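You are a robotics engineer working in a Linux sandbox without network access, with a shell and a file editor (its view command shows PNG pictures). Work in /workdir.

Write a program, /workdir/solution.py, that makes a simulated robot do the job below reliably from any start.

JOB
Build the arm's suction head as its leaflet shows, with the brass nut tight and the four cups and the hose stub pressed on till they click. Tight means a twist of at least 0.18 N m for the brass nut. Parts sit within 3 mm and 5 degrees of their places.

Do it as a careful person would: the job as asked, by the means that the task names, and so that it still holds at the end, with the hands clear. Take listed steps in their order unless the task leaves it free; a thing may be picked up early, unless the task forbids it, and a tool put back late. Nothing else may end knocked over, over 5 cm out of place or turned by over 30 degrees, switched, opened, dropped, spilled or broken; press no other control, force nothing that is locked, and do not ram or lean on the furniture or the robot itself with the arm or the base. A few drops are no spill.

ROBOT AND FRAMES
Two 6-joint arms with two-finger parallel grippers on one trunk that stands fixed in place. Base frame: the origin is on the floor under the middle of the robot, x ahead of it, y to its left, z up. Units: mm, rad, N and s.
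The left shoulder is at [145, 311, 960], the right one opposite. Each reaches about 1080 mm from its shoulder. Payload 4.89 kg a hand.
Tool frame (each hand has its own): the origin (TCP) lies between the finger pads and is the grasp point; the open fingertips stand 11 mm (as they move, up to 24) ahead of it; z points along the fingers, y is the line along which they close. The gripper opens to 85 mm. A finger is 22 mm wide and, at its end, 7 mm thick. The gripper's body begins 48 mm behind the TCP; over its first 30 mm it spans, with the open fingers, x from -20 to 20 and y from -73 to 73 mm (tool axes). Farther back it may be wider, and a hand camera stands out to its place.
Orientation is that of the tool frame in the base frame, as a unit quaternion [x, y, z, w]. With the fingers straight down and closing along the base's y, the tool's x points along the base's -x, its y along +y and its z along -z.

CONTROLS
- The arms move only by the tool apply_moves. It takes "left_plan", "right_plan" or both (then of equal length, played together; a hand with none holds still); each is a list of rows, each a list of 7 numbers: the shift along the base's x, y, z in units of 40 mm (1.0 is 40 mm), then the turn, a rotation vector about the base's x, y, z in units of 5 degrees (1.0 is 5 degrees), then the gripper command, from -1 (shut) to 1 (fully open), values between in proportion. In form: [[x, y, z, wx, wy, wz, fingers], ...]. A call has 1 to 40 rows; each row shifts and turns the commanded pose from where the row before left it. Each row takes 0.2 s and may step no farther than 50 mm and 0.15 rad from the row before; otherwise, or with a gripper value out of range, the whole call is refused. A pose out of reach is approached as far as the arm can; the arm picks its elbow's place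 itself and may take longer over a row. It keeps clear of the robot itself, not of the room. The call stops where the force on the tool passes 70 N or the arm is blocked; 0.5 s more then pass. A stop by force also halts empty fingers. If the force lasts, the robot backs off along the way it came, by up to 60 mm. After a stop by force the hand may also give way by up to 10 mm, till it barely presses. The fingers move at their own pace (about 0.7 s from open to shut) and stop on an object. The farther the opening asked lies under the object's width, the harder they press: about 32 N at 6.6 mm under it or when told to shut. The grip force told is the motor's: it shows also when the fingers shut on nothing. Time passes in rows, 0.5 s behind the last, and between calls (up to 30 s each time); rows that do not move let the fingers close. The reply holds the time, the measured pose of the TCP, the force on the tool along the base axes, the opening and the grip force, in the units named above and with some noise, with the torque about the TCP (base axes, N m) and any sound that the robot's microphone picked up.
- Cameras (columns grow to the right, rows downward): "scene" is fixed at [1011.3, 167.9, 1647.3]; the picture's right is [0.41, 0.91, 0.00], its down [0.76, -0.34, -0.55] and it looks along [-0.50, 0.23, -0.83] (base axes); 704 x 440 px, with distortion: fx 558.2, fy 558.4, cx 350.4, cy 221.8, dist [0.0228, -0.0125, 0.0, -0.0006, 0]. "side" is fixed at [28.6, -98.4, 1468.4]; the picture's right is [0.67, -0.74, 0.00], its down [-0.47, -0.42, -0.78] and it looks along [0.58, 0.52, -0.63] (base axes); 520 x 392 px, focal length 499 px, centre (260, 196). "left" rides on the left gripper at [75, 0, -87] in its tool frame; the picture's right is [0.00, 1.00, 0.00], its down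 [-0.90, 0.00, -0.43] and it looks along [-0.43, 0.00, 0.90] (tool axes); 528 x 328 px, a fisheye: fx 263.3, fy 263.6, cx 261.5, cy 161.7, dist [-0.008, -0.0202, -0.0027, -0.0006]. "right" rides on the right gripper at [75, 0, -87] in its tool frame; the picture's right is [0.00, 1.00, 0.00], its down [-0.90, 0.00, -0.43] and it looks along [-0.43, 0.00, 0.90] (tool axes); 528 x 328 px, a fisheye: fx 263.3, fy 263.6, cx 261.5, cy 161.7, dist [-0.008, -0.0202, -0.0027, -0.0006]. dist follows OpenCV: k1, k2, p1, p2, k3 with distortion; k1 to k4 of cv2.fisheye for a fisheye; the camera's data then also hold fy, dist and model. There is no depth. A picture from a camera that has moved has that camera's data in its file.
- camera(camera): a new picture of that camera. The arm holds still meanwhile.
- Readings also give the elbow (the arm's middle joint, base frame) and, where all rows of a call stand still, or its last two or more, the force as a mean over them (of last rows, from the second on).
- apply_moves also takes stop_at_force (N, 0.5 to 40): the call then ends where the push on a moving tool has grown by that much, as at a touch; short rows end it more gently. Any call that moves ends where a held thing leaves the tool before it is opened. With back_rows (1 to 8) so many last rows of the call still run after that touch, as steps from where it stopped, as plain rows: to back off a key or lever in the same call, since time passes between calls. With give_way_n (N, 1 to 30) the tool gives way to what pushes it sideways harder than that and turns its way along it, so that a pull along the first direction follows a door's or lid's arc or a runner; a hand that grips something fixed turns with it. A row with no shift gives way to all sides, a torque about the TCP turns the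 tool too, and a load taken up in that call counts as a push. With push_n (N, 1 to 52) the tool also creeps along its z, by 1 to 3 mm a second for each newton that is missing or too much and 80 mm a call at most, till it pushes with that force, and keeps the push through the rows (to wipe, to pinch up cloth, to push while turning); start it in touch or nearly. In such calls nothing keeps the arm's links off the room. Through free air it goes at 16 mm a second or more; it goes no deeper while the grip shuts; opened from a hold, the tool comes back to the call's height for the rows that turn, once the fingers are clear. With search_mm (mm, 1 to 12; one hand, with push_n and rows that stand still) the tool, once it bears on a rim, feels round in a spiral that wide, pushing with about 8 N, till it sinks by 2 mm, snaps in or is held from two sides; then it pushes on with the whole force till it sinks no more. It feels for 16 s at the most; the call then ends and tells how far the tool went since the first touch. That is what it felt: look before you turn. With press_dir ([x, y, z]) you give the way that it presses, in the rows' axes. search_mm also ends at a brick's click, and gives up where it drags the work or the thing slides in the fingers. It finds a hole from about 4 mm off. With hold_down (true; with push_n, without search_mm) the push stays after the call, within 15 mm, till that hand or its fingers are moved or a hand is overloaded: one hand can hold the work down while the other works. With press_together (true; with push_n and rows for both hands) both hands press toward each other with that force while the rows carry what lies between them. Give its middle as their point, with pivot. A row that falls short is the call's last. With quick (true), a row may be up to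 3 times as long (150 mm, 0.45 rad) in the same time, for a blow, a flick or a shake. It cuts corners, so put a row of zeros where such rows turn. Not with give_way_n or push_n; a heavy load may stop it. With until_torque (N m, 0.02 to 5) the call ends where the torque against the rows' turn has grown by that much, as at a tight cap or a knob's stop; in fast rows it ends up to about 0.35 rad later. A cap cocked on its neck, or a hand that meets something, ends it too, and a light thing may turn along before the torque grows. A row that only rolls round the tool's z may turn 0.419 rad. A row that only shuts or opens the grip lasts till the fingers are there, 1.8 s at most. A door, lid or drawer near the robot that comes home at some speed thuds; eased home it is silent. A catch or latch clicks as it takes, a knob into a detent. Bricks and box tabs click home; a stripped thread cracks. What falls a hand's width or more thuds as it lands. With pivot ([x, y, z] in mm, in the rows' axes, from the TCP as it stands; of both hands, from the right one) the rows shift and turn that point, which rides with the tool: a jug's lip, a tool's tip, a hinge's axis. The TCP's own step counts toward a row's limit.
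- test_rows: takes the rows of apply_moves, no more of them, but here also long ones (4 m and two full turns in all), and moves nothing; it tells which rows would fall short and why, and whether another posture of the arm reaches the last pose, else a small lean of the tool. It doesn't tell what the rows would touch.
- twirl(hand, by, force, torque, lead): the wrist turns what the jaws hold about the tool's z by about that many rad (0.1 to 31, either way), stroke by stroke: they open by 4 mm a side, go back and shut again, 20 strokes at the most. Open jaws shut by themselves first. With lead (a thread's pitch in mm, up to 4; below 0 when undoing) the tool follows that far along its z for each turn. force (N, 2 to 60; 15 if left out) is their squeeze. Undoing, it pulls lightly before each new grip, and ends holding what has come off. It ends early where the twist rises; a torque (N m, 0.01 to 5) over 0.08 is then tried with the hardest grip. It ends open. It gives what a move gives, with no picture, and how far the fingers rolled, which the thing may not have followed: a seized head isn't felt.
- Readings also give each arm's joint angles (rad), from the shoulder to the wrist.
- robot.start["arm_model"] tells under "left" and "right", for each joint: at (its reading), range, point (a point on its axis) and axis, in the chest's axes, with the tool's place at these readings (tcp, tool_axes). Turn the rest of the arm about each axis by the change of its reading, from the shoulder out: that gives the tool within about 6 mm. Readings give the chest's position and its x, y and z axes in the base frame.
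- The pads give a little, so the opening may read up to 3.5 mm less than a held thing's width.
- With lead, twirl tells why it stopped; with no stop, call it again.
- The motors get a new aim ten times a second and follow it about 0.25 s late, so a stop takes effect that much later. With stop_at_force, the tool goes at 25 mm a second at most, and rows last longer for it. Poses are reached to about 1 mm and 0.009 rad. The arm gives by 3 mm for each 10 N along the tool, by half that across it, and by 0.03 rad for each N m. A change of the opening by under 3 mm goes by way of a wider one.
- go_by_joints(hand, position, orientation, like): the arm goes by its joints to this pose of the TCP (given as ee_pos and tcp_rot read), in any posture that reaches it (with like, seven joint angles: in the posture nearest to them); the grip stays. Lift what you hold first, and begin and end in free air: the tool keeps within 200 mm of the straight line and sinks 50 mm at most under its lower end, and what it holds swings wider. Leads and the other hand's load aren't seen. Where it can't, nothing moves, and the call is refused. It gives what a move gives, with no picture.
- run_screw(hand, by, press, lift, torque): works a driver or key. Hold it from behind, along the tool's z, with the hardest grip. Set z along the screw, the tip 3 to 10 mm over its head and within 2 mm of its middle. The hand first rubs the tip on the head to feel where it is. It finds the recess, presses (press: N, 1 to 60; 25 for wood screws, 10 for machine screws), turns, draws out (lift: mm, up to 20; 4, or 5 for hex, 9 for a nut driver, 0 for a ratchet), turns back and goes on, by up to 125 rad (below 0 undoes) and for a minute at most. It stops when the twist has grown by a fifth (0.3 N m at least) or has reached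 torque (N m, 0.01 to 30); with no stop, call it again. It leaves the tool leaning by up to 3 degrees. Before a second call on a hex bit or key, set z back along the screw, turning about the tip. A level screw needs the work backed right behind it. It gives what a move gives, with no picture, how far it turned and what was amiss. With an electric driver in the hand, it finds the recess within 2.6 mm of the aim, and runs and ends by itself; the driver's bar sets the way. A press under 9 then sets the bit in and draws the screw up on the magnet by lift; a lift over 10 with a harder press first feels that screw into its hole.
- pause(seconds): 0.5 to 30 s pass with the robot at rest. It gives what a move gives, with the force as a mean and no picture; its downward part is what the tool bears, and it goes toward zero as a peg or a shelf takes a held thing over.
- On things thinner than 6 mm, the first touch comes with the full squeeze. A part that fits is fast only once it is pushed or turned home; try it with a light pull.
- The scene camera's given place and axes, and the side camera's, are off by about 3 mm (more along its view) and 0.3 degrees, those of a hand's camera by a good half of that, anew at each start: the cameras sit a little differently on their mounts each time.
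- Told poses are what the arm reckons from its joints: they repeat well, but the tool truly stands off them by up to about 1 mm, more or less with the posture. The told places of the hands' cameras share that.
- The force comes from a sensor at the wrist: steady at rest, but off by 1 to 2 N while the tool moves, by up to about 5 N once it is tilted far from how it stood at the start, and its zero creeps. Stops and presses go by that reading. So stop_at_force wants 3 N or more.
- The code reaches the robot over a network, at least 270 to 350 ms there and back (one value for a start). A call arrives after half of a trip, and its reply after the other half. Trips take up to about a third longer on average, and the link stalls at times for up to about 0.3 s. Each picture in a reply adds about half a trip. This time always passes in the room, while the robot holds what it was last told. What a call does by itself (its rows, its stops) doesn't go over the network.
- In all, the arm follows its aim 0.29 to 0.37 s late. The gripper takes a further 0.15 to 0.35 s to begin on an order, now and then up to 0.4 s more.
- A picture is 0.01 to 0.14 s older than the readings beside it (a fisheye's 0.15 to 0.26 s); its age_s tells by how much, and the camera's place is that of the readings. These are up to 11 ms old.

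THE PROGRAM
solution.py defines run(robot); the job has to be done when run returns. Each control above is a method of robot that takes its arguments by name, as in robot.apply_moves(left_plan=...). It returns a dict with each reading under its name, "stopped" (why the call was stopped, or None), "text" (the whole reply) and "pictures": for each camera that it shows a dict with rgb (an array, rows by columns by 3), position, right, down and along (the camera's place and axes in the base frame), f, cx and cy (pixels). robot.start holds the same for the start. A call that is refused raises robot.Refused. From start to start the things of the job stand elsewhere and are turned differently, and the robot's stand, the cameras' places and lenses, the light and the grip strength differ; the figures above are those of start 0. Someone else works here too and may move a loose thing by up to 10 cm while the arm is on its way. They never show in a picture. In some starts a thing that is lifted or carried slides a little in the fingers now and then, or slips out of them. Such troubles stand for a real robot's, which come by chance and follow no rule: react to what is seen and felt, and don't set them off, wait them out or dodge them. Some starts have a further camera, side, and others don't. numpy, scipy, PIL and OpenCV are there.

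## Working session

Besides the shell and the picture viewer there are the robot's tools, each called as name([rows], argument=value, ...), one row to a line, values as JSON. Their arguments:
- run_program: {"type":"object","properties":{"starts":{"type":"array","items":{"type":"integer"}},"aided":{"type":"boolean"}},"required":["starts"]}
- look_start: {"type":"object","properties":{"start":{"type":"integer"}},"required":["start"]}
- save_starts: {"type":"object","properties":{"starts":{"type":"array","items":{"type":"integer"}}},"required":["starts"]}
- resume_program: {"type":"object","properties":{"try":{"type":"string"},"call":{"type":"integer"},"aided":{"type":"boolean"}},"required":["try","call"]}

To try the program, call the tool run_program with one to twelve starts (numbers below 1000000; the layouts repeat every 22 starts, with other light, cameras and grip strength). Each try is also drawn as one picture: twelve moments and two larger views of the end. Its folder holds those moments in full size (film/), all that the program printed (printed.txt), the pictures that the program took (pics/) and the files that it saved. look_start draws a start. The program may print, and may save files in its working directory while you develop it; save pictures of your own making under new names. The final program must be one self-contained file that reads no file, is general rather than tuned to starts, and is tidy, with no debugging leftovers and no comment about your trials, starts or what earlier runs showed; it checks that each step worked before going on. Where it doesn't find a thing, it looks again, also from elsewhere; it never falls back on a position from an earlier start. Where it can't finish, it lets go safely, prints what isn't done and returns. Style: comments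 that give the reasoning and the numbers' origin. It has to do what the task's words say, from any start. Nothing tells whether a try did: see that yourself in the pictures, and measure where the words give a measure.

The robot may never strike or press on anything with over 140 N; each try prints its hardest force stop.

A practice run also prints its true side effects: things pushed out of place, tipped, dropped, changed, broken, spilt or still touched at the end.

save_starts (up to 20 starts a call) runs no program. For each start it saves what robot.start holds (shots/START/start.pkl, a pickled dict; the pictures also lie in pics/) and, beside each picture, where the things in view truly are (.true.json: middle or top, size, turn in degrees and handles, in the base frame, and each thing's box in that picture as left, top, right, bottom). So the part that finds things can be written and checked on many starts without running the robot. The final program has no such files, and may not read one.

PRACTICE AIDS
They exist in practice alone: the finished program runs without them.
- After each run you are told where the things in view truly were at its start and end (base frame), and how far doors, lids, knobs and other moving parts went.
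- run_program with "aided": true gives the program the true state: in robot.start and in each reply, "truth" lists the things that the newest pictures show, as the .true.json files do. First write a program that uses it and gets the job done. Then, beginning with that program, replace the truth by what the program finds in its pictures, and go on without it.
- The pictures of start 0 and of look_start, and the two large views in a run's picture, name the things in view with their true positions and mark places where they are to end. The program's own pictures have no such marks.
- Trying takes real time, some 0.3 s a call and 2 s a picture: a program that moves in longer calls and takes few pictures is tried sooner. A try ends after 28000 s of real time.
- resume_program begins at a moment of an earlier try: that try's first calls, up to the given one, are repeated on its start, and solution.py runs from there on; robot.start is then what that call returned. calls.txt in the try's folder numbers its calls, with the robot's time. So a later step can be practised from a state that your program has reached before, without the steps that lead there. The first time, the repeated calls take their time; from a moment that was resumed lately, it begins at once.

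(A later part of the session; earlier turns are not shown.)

View /workdir/dev/ov0.png

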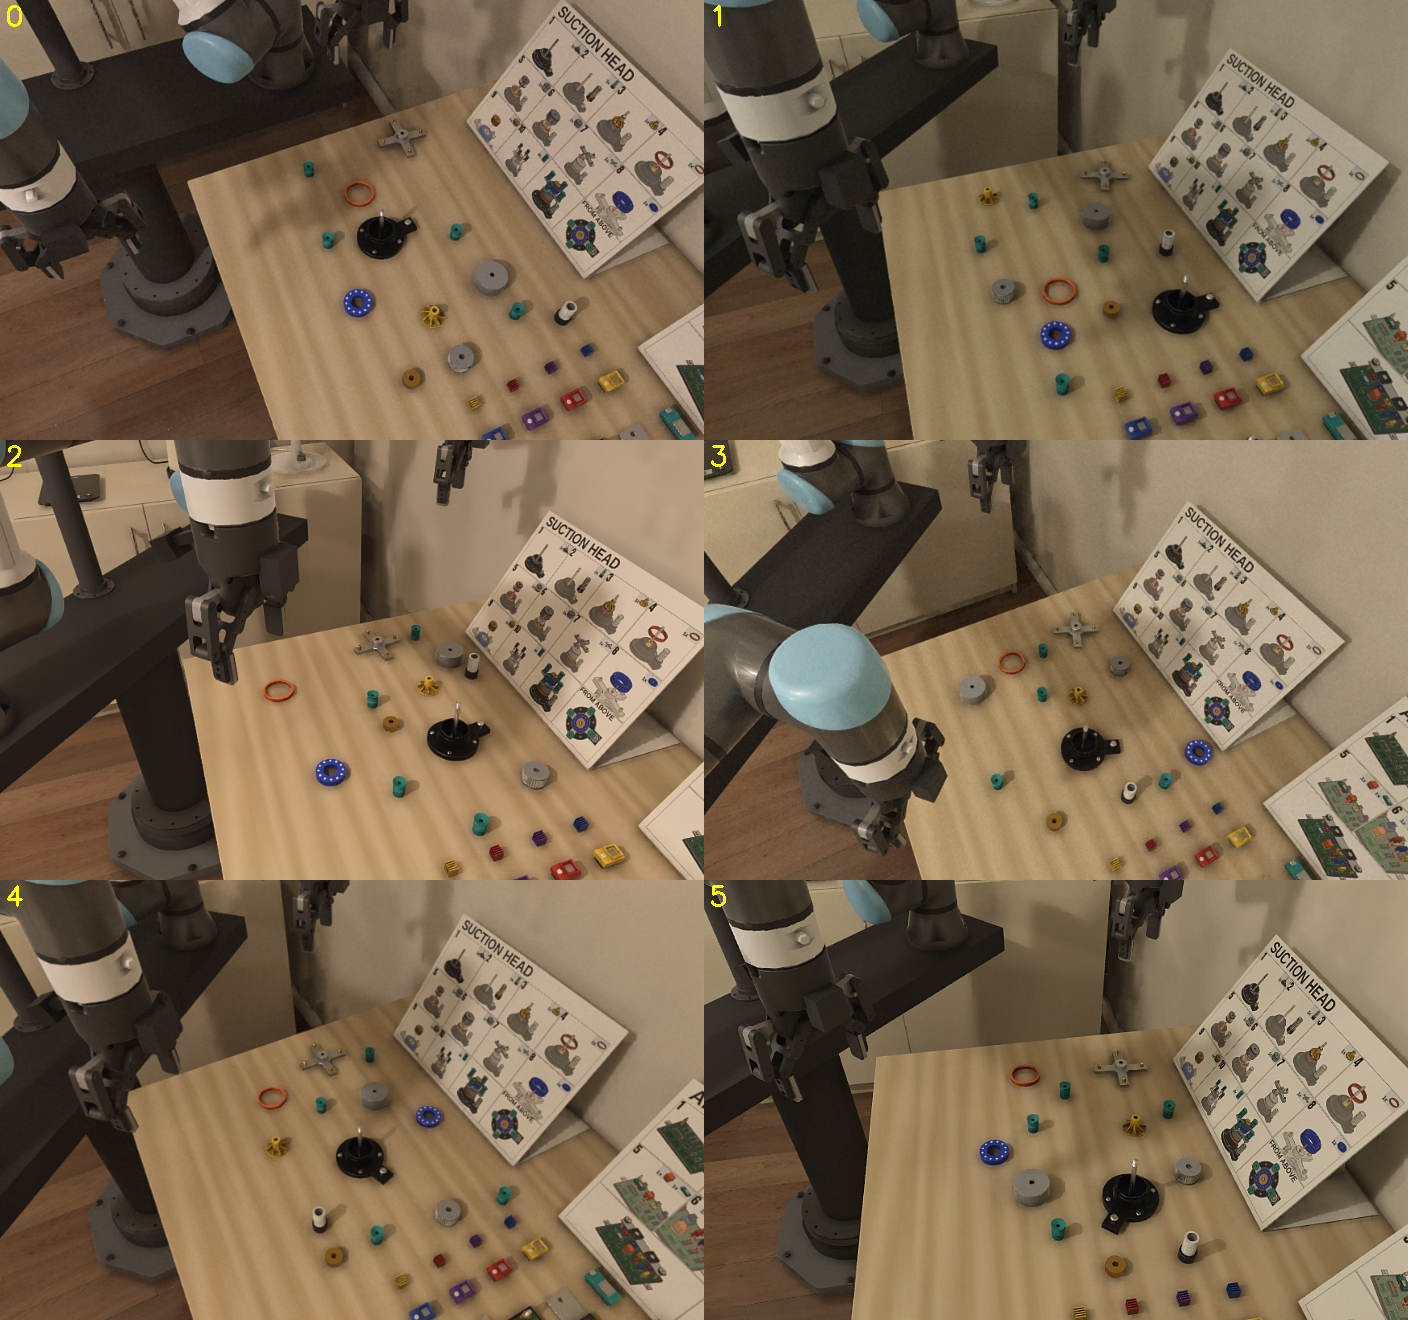

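View /workdir/dev/ov6.png

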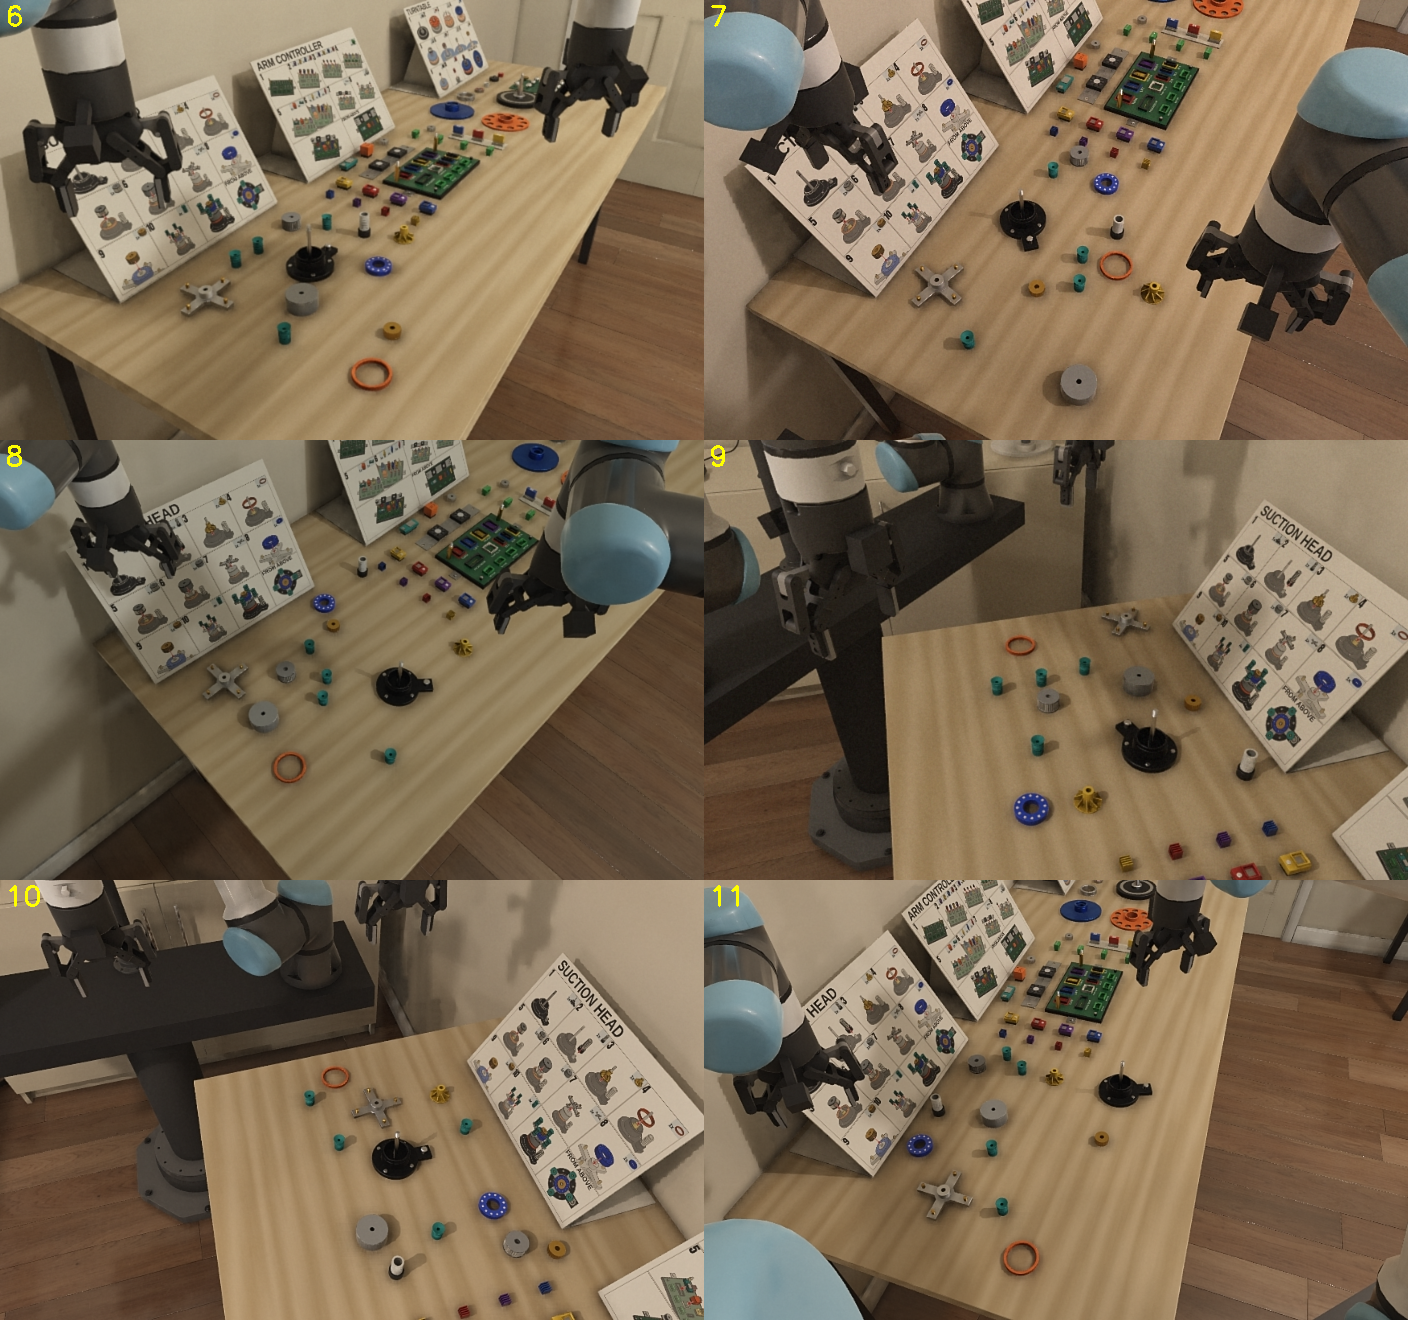

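```bash
cd /workdir; python3 -c "
import json
for s in (22,1,7):
  for c in ['scene','left','side']:
    for o in json.load(open(f'shots/{s}/pics/000_{c}.true.json'))['things']:
        if 'leaf' in o['name']: print(s,o)
import glob
seen={}
for f in glob.glob('shots/*/pics/*.true.json'):
    for o in json.load(open(f))['things']:
        seen.setdefault(o['name'],set()).add((tuple(o['size']),tuple(o['foot_top_z']),o['tilt'],tuple(sorted(o.keys()))))
for k,v in seen.items(): print(k,v)
"
cat > solution.py <<'E'
import numpy as np, cv2
from scipy.spatial.transform import Rotation as Rot
CAMP=np.array([75.,0,-87]); 
def run(robot):
    st={'r':robot.start}
    def pose(h):
        r=st['r']; return np.array(r[h+'_ee_pos']),Rot.from_quat(r[h+'_tcp_rot'])
    def move(h,p,R,g=1.0):
        for it in range(2):
            p0,R0=pose(h)
            d=np.array(p)-p0; w=(R*R0.inv()).as_rotvec()
            n=int(max(1,np.ceil(np.linalg.norm(d)/40),np.ceil(np.linalg.norm(w)/0.13)))
            rows=[list(d/n/40)+list(np.degrees(w)/n/5)+[g]]*n
            st['r']=robot.apply_moves(**{h+'_plan':rows})
            print(st['r']['text'] if it==0 and 'first' not in st else (st['r']['stopped'],st['r'][h+'_ee_pos'],p), list(st['r']['pictures'].keys())); st['first']=1
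            break
    def camlook(h,pos,along,down):
        along=np.array(along,float); along/=np.linalg.norm(along)
        down=np.array(down,float); down-=along*(down@along); down/=np.linalg.norm(down)
        right=np.cross(down,along)
        Cw=np.stack([right,down,along],1)
        Ct=np.array([[0,1,0],[-0.902,0,-0.4318],[-0.4318,0,0.902]]).T
        R=Rot.from_matrix(Cw@Ct.T)
        move(h,np.array(pos)-R.apply(CAMP),R)
        robot.pause(seconds=0.5)
        r=robot.camera(camera=h); st['r']={**st['r'],**r}
        return r
    # leaflet centre (541,841,873), leaning back
    c=np.array([541,841,873.]); n=np.array([0,-0.82,0.57]); up=np.array([0,0.57,0.82]); rt=np.array([1.,0,0])
    p,R=pose('left'); move('left',p+[0,0,60],R)
    for (u,v,d) in [(0,0,300),(-100,70,190),(0,70,190),(100,70,190),(100,-10,190),(0,-10,190),(-100,-10,190),(-100,-80,200),(0,-80,200),(100,-80,200)]:
        camlook('left',c+u*rt+v*up+d*n,-n,-up)
E
```

```text
22 {'name': 'suction head leaflet', 'centre': [541.0, 841.0, 873.0], 'size': [420.0, 193.0, 265.0], 'yaw': 0.0, 'tilt': 0, 'foot_top_z': [740.0, 1005.0], 'box': [425, 45, 673, 261]}
22 {'name': 'suction head leaflet', 'centre': [541.0, 841.0, 873.0], 'size': [420.0, 193.0, 265.0], 'yaw': 0.0, 'tilt': 0, 'foot_top_z': [740.0, 1005.0], 'box': [305, 11, 520, 345]}
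22 {'name': 'suction head leaflet', 'centre': [541.0, 841.0, 873.0], 'size': [420.0, 193.0, 265.0], 'yaw': 0.0, 'tilt': 0, 'foot_top_z': [740.0, 1005.0], 'box': [331, 97, 450, 242]}
1 {'name': 'suction head leaflet', 'centre': [959.0, 160.0, 873.0], 'size': [420.0, 193.0, 265.0], 'yaw': -45.0, 'tilt': 0, 'foot_top_z': [740.0, 1005.0], 'box': [444, 47, 687, 303]}
1 {'name': 'suction head leaflet', 'centre': [959.0, 160.0, 873.0], 'size': [420.0, 193.0, 265.0], 'yaw': -45.0, 'tilt': 0, 'foot_top_z': [740.0, 1005.0], 'box': [162, 178, 435, 366]}
1 {'name': 'suction head leaflet', 'centre': [959.0, 160.0, 873.0], 'size': [420.0, 193.0, 265.0], 'yaw': -45.0, 'tilt': 0, 'foot_top_z': [740.0, 1005.0], 'box': [265, 78, 391, 209]}
7 {'name': 'suction head leaflet', 'centre': [614.0, 699.0, 873.0], 'size': [420.0, 193.0, 265.0], 'yaw': 0.0, 'tilt': 0, 'foot_top_z': [740.0, 1005.0], 'box': [39, 17, 295, 298]}
7 {'name': 'suction head leaflet', 'centre': [614.0, 699.0, 873.0], 'size': [420.0, 193.0, 265.0], 'yaw': 0.0, 'tilt': 0, 'foot_top_z': [740.0, 1005.0], 'box': [288, 89, 476, 330]}
7 {'name': 'suction head leaflet', 'centre': [614.0, 699.0, 873.0], 'size': [420.0, 193.0, 265.0], 'yaw': 0.0, 'tilt': 0, 'foot_top_z': [740.0, 1005.0], 'box': [284, 102, 451, 251]}
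head body {((117.0, 90.0, 94.0), (740.0, 834.0), 0, ('centre', 'foot_top_z', 'name', 'size', 'tilt', 'yaw')), ((117.0, 90.0, 94.0), (740.0, 834.0), 0, ('box', 'centre', 'foot_top_z', 'name', 'size', 'tilt', 'yaw'))}
impeller {((42.0, 42.0, 28.0), (740.0, 768.0), 0, ('centre', 'foot_top_z', 'name', 'size', 'tilt', 'yaw')), ((42.0, 42.0, 28.0), (740.0, 768.0), 0, ('box', 'centre', 'foot_top_z', 'name', 'size', 'tilt', 'yaw'))}
pleated filter {((40.0, 40.0, 24.0), (740.0, 764.0), 0, ('centre', 'foot_top_z', 'name', 'size', 'tilt', 'yaw')), ((40.0, 40.0, 24.0), (740.0, 764.0), 0, ('box', 'centre', 'foot_top_z', 'name', 'size', 'tilt', 'yaw'))}
seal ring {((59.0, 59.0, 8.0), (740.0, 748.0), 0, ('box', 'centre', 'foot_top_z', 'name', 'size', 'tilt', 'yaw'))}
filter cover {((56.0, 56.0, 28.0), (740.0, 768.0), 0, ('centre', 'foot_top_z', 'name', 'size', 'tilt', 'yaw')), ((56.0, 56.0, 28.0), (740.0, 768.0), 0, ('box', 'centre', 'foot_top_z', 'name', 'size', 'tilt', 'yaw'))}
nozzle cross {((106.0, 106.0, 20.0), (740.0, 760.0), 0, ('box', 'centre', 'foot_top_z', 'name', 'size', 'tilt', 'yaw'))}
light ring {((50.0, 50.0, 11.0), (740.0, 751.0), 0, ('box', 'centre', 'foot_top_z', 'name', 'size', 'tilt', 'yaw')), ((50.0, 50.0, 11.0), (740.0, 751.0), 0, ('centre', 'foot_top_z', 'name', 'size', 'tilt', 'yaw'))}
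brass nut {((29.0, 29.0, 14.0), (740.0, 754.0), 0, ('centre', 'foot_top_z', 'name', 'size', 'tilt', 'yaw')), ((29.0, 29.0, 14.0), (740.0, 754.0), 0, ('box', 'centre', 'foot_top_z', 'name', 'size', 'tilt', 'yaw'))}
suction cup {((21.0, 21.0, 29.0), (740.0, 769.0), 0, ('box', 'centre', 'foot_top_z', 'name', 'size', 'tilt', 'yaw')), ((21.0, 21.0, 29.0), (740.0, 769.0), 0, ('centre', 'foot_top_z', 'name', 'size', 'tilt', 'yaw'))}
hose stub {((26.0, 26.0, 49.0), (740.0, 789.0), 0, ('centre', 'foot_top_z', 'name', 'size', 'tilt', 'yaw')), ((26.0, 26.0, 49.0), (740.0, 789.0), 0, ('box', 'centre', 'foot_top_z', 'name', 'size', 'tilt', 'yaw'))}
yellow heat sink {((14.0, 14.0, 17.0), (740.0, 757.0), 0, ('box', 'centre', 'foot_top_z', 'name', 'size', 'tilt', 'yaw')), ((14.0, 14.0, 17.0), (740.0, 757.0), 0, ('centre', 'foot_top_z', 'name', 'size', 'tilt', 'yaw'))}
blue driver module {((23.0, 33.0, 22.0), (740.0, 762.0), 0, ('centre', 'foot_top_z', 'name', 'size', 'tilt', 'yaw')), ((23.0, 33.0, 22.0), (740.0, 762.0), 0, ('box', 'centre', 'foot_top_z', 'name', 'size', 'tilt', 'yaw'))}
red heat sink {((14.0, 14.0, 17.0), (740.0, 757.0), 0, ('box', 'centre', 'foot_top_z', 'name', 'size', 'tilt', 'yaw')), ((14.0, 14.0, 17.0), (740.0, 757.0), 0, ('centre', 'foot_top_z', 'name', 'size', 'tilt', 'yaw'))}
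suction head leaflet {((420.0, 193.0, 265.0), (740.0, 1005.0), 0, ('box', 'centre', 'foot_top_z', 'name', 'size', 'tilt', 'yaw'))}
```

```bash
cd /workdir; python3 - <<'E'
s=open('solution.py').read()
i=s.index('    # leaflet centre')
s=s[:i]+'''    c=np.array([541,812,873.]); n=np.array([0,-0.89,0.45]); up=np.array([0,0.45,0.89]); rt=np.array([1.,0,0])
    p,R=pose('left'); move('left',p+[0,0,60],R)
    a=np.array([0,0.77,-0.64])
    for (u,v,d) in [(0,0,320),(-110,70,190),(0,70,190),(110,70,190),(110,-10,190),(0,-10,190),(-110,-10,190),(-110,-90,200),(0,-90,200),(110,-90,200)]:
        camlook('left',c+u*rt+v*up-d*a,a,up)
'''
open('solution.py','w').write(s)
E
```

```text
(no output)
```

run_program(starts=[0])

```text
start 0: the program ran to its end; ended at 42 s after 31 calls; force stops 0; side effects: none; picture: runs/004_start0/film.png
truly, at the start (base frame, mm): head body middle [522.0, 460.0, 787.0], turned 92.0 degrees; impeller middle [703.0, 461.0, 754.0], turned 33.0 degrees; pleated filter middle [791.0, 464.0, 752.0], turned -141.0 degrees; seal ring middle [413.0, 452.0, 744.0], turned 1.0 degrees; filter cover middle [685.0, 586.0, 754.0], turned 51.0 degrees; nozzle cross middle [316.0, 596.0, 750.0], turned -95.0 degrees; light ring middle [629.0, 352.0, 745.0], turned 165.0 degrees; brass nut middle [787.0, 375.0, 747.0], turned 80.0 degrees; suction cup middle [495.0, 351.0, 754.0], turned 9.0 degrees; suction cup middle [324.0, 381.0, 754.0], turned -80.0 degrees; suction cup middle [758.0, 593.0, 754.0], turned -58.0 degrees; suction cup middle [576.0, 577.0, 754.0], turned -73.0 degrees; hose stub middle [796.0, 663.0, 764.0], turned -29.0 degrees
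truly, at the end (base frame, mm): head body middle [522.0, 460.0, 787.0], turned 92.0 degrees; impeller middle [703.0, 461.0, 754.0], turned 33.0 degrees; pleated filter middle [791.0, 464.0, 752.0], turned -141.0 degrees; seal ring middle [413.0, 452.0, 744.0], turned 1.0 degrees; filter cover middle [685.0, 586.0, 754.0], turned 51.0 degrees; nozzle cross middle [316.0, 596.0, 750.0], turned -95.0 degrees; light ring middle [629.0, 352.0, 745.0], turned 165.0 degrees; brass nut middle [787.0, 375.0, 747.0], turned 80.0 degrees; suction cup middle [495.0, 351.0, 754.0], turned 9.0 degrees; suction cup middle [324.0, 381.0, 754.0], turned -80.0 degrees; suction cup middle [758.0, 593.0, 754.0], turned -58.0 degrees; suction cup middle [576.0, 577.0, 754.0], turned -73.0 degrees; hose stub middle [796.0, 663.0, 764.0], turned -29.0 degrees; suction head leaflet middle [541.0, 841.0, 873.0], turned 0.0 degrees; blue heat sink middle [862.0, 664.0, 748.0], turned 0.0 degrees; purple heat sink middle [862.0, 592.0, 748.0], turned 0.0 degrees
t: 1.3
left_ee_pos: [354.2, 479.0, 1109.5]
left_tcp_rot: [0.001, 1.0, 0.002, 0.002]
left_contact_force: [0.0, -0.5, -0.1]
left_ft_torque: [0.07, 0.01, 0.01]
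left_width: 85.2
left_finger_force: 0.1
left_joint angles: [-0.661, -0.553, 0.0, 2.049, 1.499, 1.571, -0.661]
left_elbow: [-112.2, 276.8, 1321.9]
right_ee_pos: [560.1, 20.3, 1032.3]
right_tcp_rot: [0.0, 1.0, 0.0, 0.0]
right_contact_force: [0.4, 0.2, -0.1]
right_ft_torque: [-0.03, 0.06, 0.0]
right_width: 85.2
right_finger_force: 0.2
right_joint angles: [0.52, 0.407, 0.0, 1.36, 1.766, 1.571, 0.518]
right_elbow: [201.9, -331.0, 1350.2]
left joints allow a turn about the tool's z of: [2.269, -3.665]
chest position: [0.0, 0.0, 959.8]
chest axes: [[1.0, 0.0, 0.0], [0.0, 1.0, 0.0], [0.0, 0.0, 1.0]] []
(None, [542.0, 670.2, 1030.3], array([ 541.        ,  670.08139644, 1030.0753963 ])) []
(None, [430.6, 801.8, 1009.8], array([ 431.        ,  801.68139644, 1009.1753963 ])) []
(None, [540.3, 802.0, 1008.6], array([ 541.        ,  801.68139644, 1009.1753963 ])) []
(None, [651.4, 801.2, 1009.3], array([ 651.        ,  801.68139644, 1009.1753963 ])) []
(None, [650.2, 766.0, 938.2], array([651.        , 765.68139644, 937.9753963 ])) []
(None, [541.1, 765.7, 938.4], array([541.        , 765.68139644, 937.9753963 ])) []
(None, [432.0, 765.6, 937.6], array([431.        , 765.68139644, 937.9753963 ])) []
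(None, [431.8, 721.6, 873.1], array([431.        , 721.98139644, 873.1753963 ])) []
(None, [540.6, 721.9, 872.8], array([541.        , 721.98139644, 873.1753963 ])) []
(None, [649.8, 722.1, 873.0], array([651.        , 721.98139644, 873.1753963 ])) []
```

```bash
cd /workdir; ls runs/004_start0 runs/004_start0/pics; cat runs/004_start0/calls.txt | head; python3 - <<'E'
import cv2,glob,numpy as np
fs=sorted(glob.glob('runs/004_start0/pics/*_left.png'))
print(fs)
ims=[cv2.resize(cv2.imread(f)[::-1,::-1],None,fx=2,fy=2,interpolation=cv2.INTER_CUBIC) for f in fs[-10:]]
cv2.imwrite('dev/a.png',np.vstack(ims[:2]))
E
```

```text
runs/004_start0:
calls.txt
film
film.png
pics
printed.txt
solution.py

runs/004_start0/pics:
000_left.json
000_left.png
000_right.json
000_right.png
000_scene.json
000_scene.png
000_side.json
000_side.png
005_left.json
005_left.png
008_left.json
008_left.png
012_left.json
012_left.png
015_left.json
015_left.png
019_left.json
019_left.png
023_left.json
023_left.png
027_left.json
027_left.png
030_left.json
030_left.png
034_left.json
034_left.png
038_left.json
038_left.png
1 1.3 s apply_moves
2 4.9 s apply_moves
3 6.3 s pause
4 6.6 s camera
5 8.9 s apply_moves
6 10.2 s pause
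7 10.6 s camera
8 13.3 s apply_moves
9 14.6 s pause
10 15.0 s camera
['runs/004_start0/pics/000_left.png', 'runs/004_start0/pics/005_left.png', 'runs/004_start0/pics/008_left.png', 'runs/004_start0/pics/012_left.png', 'runs/004_start0/pics/015_left.png', 'runs/004_start0/pics/019_left.png', 'runs/004_start0/pics/023_left.png', 'runs/004_start0/pics/027_left.png', 'runs/004_start0/pics/030_left.png', 'runs/004_start0/pics/034_left.png', 'runs/004_start0/pics/038_left.png']
```

View /workdir/dev/a.png

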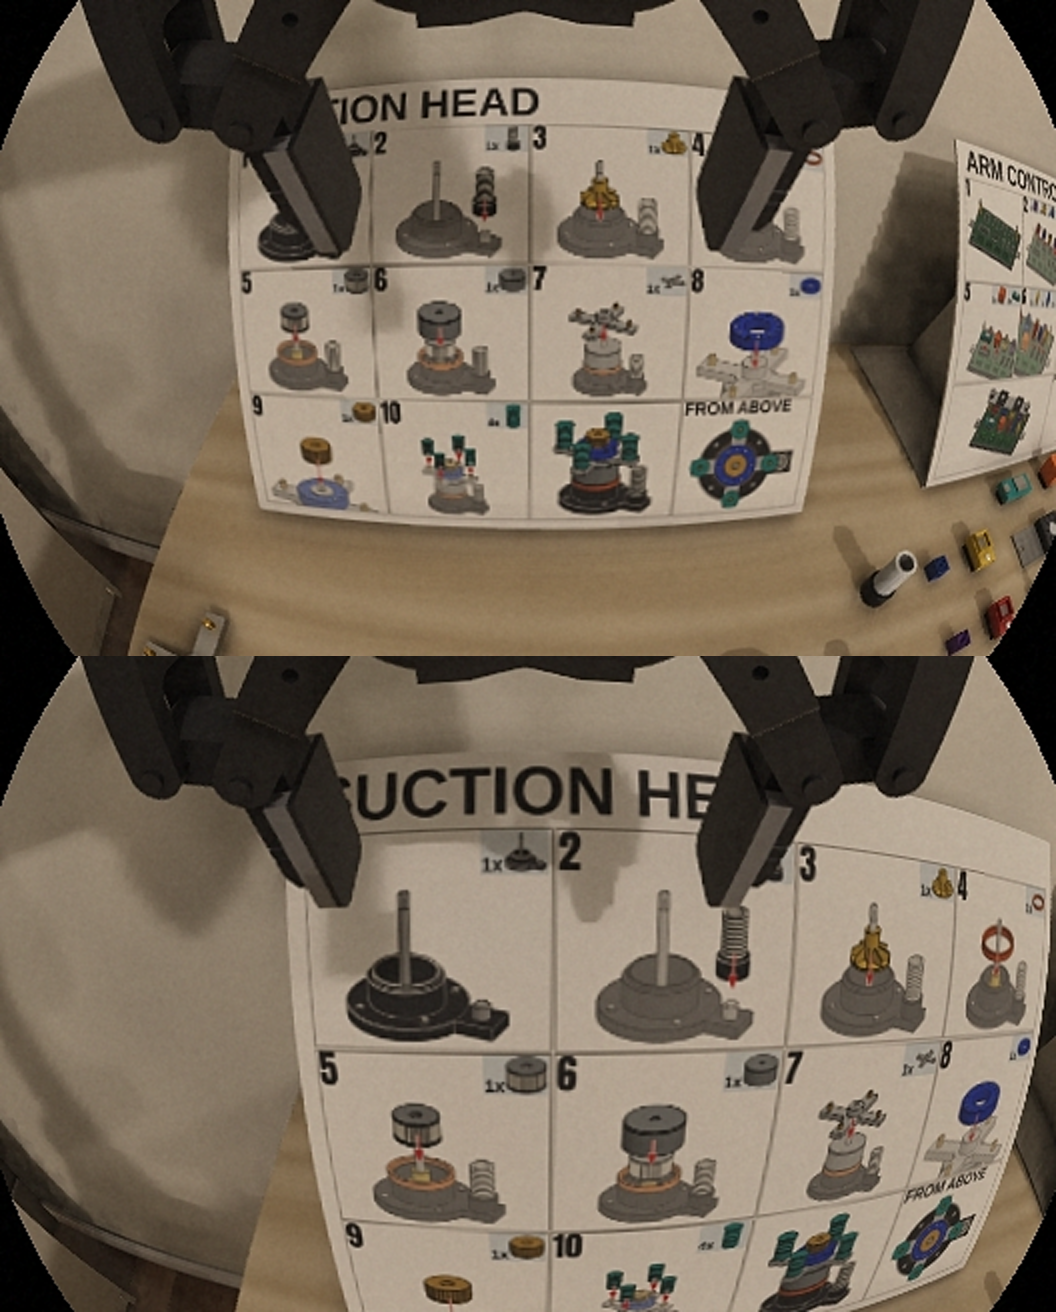

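```bash
cd /workdir; python3 - <<'E'
import cv2,glob,numpy as np
fs=sorted(glob.glob('runs/004_start0/pics/*_left.png'))
ims=[cv2.resize(cv2.imread(f)[::-1,::-1][90:328,120:410],None,fx=3,fy=3,interpolation=cv2.INTER_CUBIC) for f in fs[-10:]]
g=lambda a:np.clip(a*1.35,0,255).astype(np.uint8)
cv2.imwrite('dev/a.png',g(np.vstack([np.hstack(ims[2:4]),np.hstack([ims[5],ims[4]])])))
cv2.imwrite('dev/b.png',g(np.vstack([np.hstack([ims[6],ims[7]]),np.hstack([ims[8],ims[9]])])))
E
```

```text
(no output)
```

View /workdir/dev/a.png

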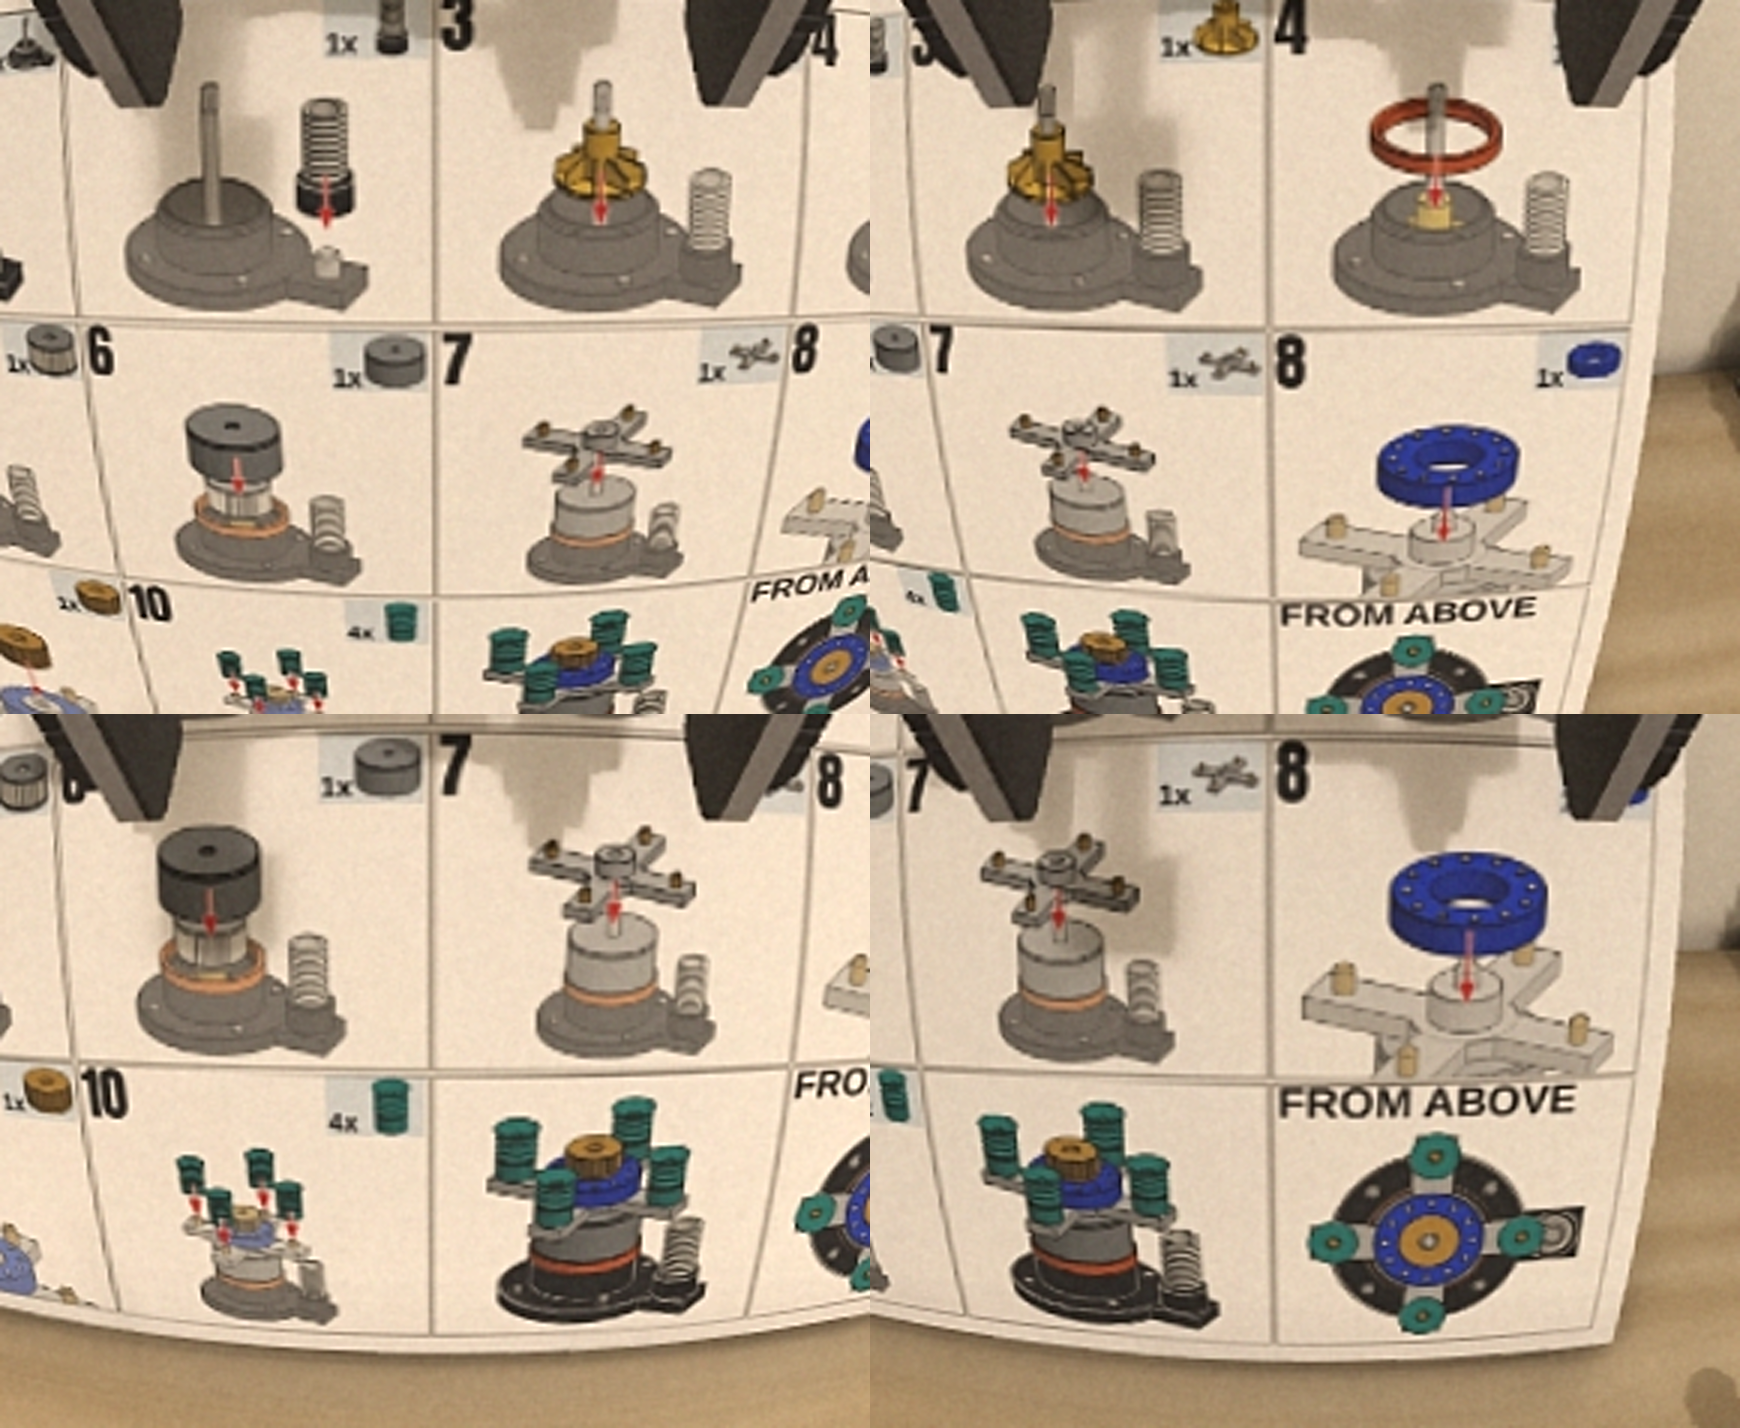

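View /workdir/dev/b.png

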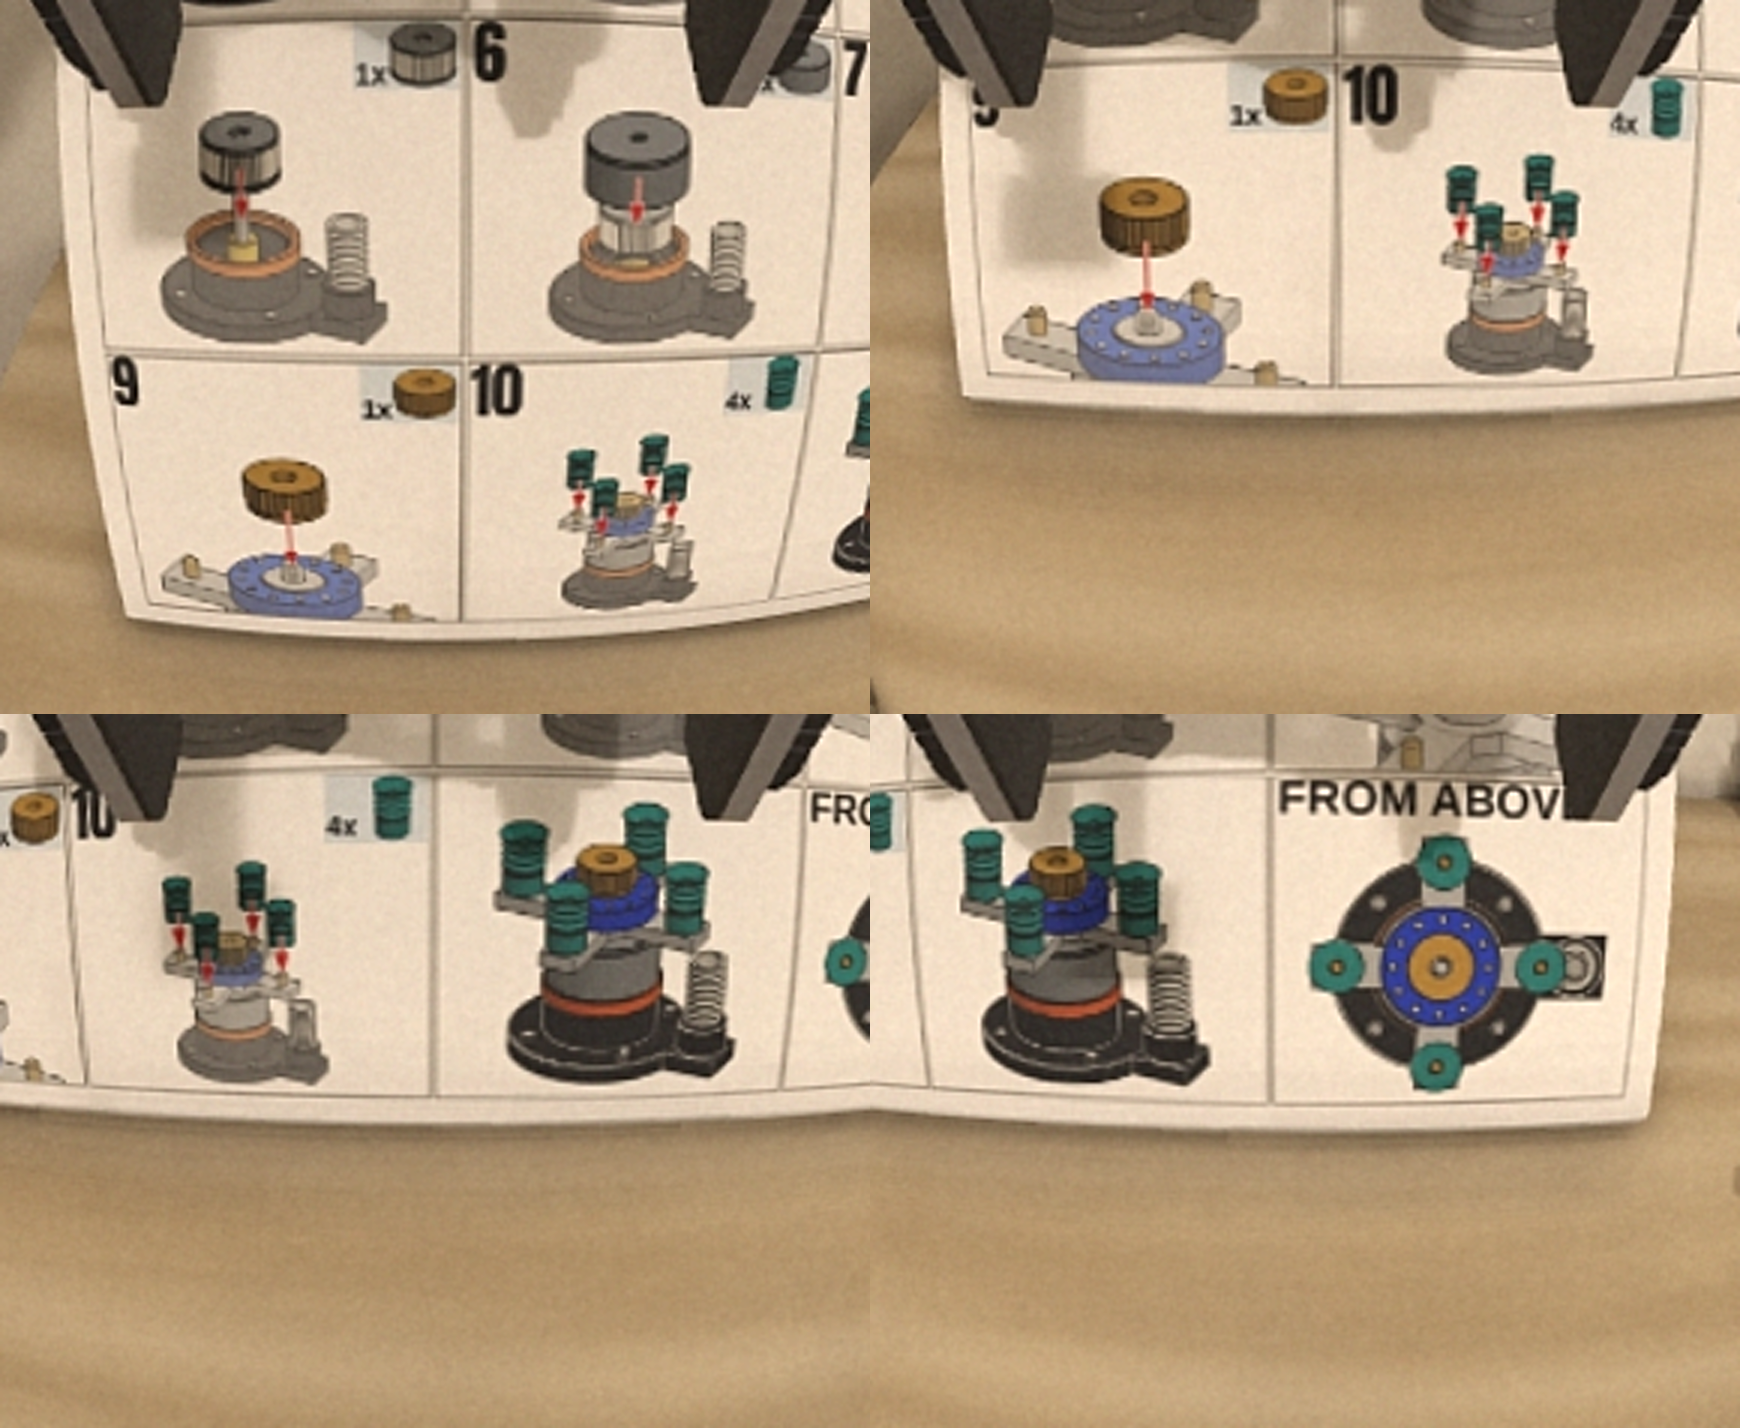

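View /workdir/runs/004_start0/film.png

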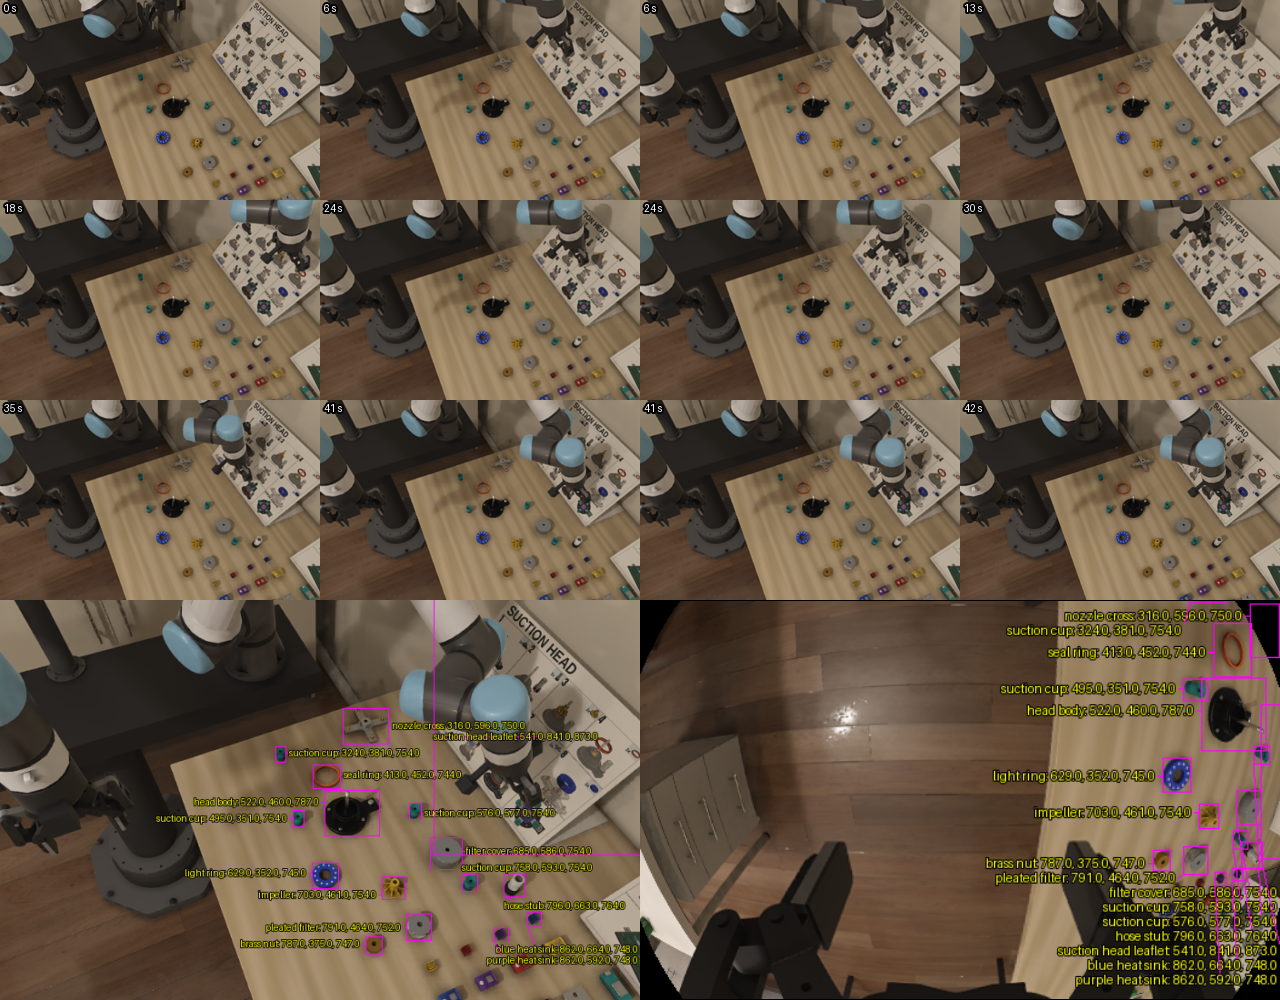

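```bash
cd /workdir; cat > dev/explib.py <<'E'
import numpy as np, cv2, pickle
from scipy.spatial.transform import Rotation as Rot
CAMP=np.array([75.,0,-87])
def down(yaw):
    "tool straight down; its x axis (camera side) points along azimuth yaw (deg)"
    a=np.radians(yaw); x=np.array([np.cos(a),np.sin(a),0]); z=np.array([0,0,-1.]); 
    return Rot.from_matrix(np.stack([x,np.cross(z,x),z],1))
class X:
    def __init__(s,robot):
        s.robot=robot; s.r=dict(robot.start); s.g={'left':1.0,'right':1.0}; s.n=0; s.shots=[]
    def up(s,r):
        s.r={**s.r,**r}; return r
    def pose(s,h):
        return np.array(s.r[h+'_ee_pos']),Rot.from_quat(s.r[h+'_tcp_rot'])
    def move(s,h,p,R=None,g=None,step=40,hold=0,**kw):
        if g is not None: s.g[h]=g
        p0,R0=s.pose(h)
        if R is None: R=R0
        d=np.array(p)-p0; w=(R*R0.inv()).as_rotvec()
        n=int(max(1,np.ceil(np.linalg.norm(d)/step),np.ceil(np.linalg.norm(w)/0.13)))
        rows=[list(d/n/40)+list(np.degrees(w)/n/5)+[s.g[h]]]*n+[[0]*6+[s.g[h]]]*hold
        return s.up(s.robot.apply_moves(**{h+'_plan':rows},**kw))
    def shot(s,h,tag=''):
        r=s.up(s.robot.camera(camera=h))
        d=dict(r['pictures'][h]); d['tag']=tag; d['hand']=h
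        if h in('left','right'):
            d['tcp']=r[h+'_ee_pos']; d['q']=r[h+'_tcp_rot']; d['width']=r[h+'_width']; d['joints']=r[h+'_joint angles']
        d['truth']=r.get('truth')
        s.shots.append(d); return d
    def save(s,name='shots.pkl'):
        pickle.dump(s.shots,open(name,'wb'))
    def camlook(s,h,pos,along,dn,tag=''):
        along=np.array(along,float); along/=np.linalg.norm(along)
        dn=np.array(dn,float); dn-=along*(dn@along); dn/=np.linalg.norm(dn)
        Cw=np.stack([np.cross(dn,along),dn,along],1)
        Ct=np.array([[0,1,0],[-0.902,0,-0.4318],[-0.4318,0,0.902]]).T
        R=Rot.from_matrix(Cw@Ct.T)
        s.move(h,np.array(pos)-R.apply(CAMP),R,hold=2)
        return s.shot(h,tag)
E
cat dev/explib.py > solution.py; cat >> solution.py <<'E'
def run(robot):
    x=X(robot); h='left'
    print(robot.start['truth'] if 'truth' in robot.start else None)
    P=dict(body=(522,447,834),imp=(703,461,768),fil=(791,464,764),nut=(787,375,754),light=(629,352,751),cup=(495,351,769),seal=(413,452,748),cross=(316,596,760),cover=(685,586,768),stub=(796,663,789))
    for k,(a,b,z) in P.items():
        p,R=x.pose(h); x.move(h,[p[0],p[1],max(p[2],890)],down(180))
        x.move(h,[a,b,890],down(180))
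        # camera straight over the part
        x.move(h,[a+ (75 if k not in('stub',) else 75),b,max(z+35,800) if k not in('seal','body') else 865],down(180),hold=2); x.shot(h,k+'_top')
        x.move(h,[a,b,max(z+35,800) if k not in('seal','body') else 865],down(180),hold=2); 
        x.move(h,[a,b,z+25],down(180),hold=2); x.shot(h,k+'_near')
        if k in('body',):
            for yaw in (135,90,225,270):
                x.move(h,[a,b,z+25],down(yaw),hold=2); x.shot(h,k+'_near%d'%yaw)
                if yaw in (90,270): x.move(h,[a,b,z+25],down(180))
        else:
            x.move(h,[a,b,z-5 if k!='cross' else z+8],down(180),hold=2); x.shot(h,k+'_in')
    p,R=x.pose(h); x.move(h,[p[0],p[1],max(p[2],890)],down(180))
    x.save()
E
```

```text
(no output)
```

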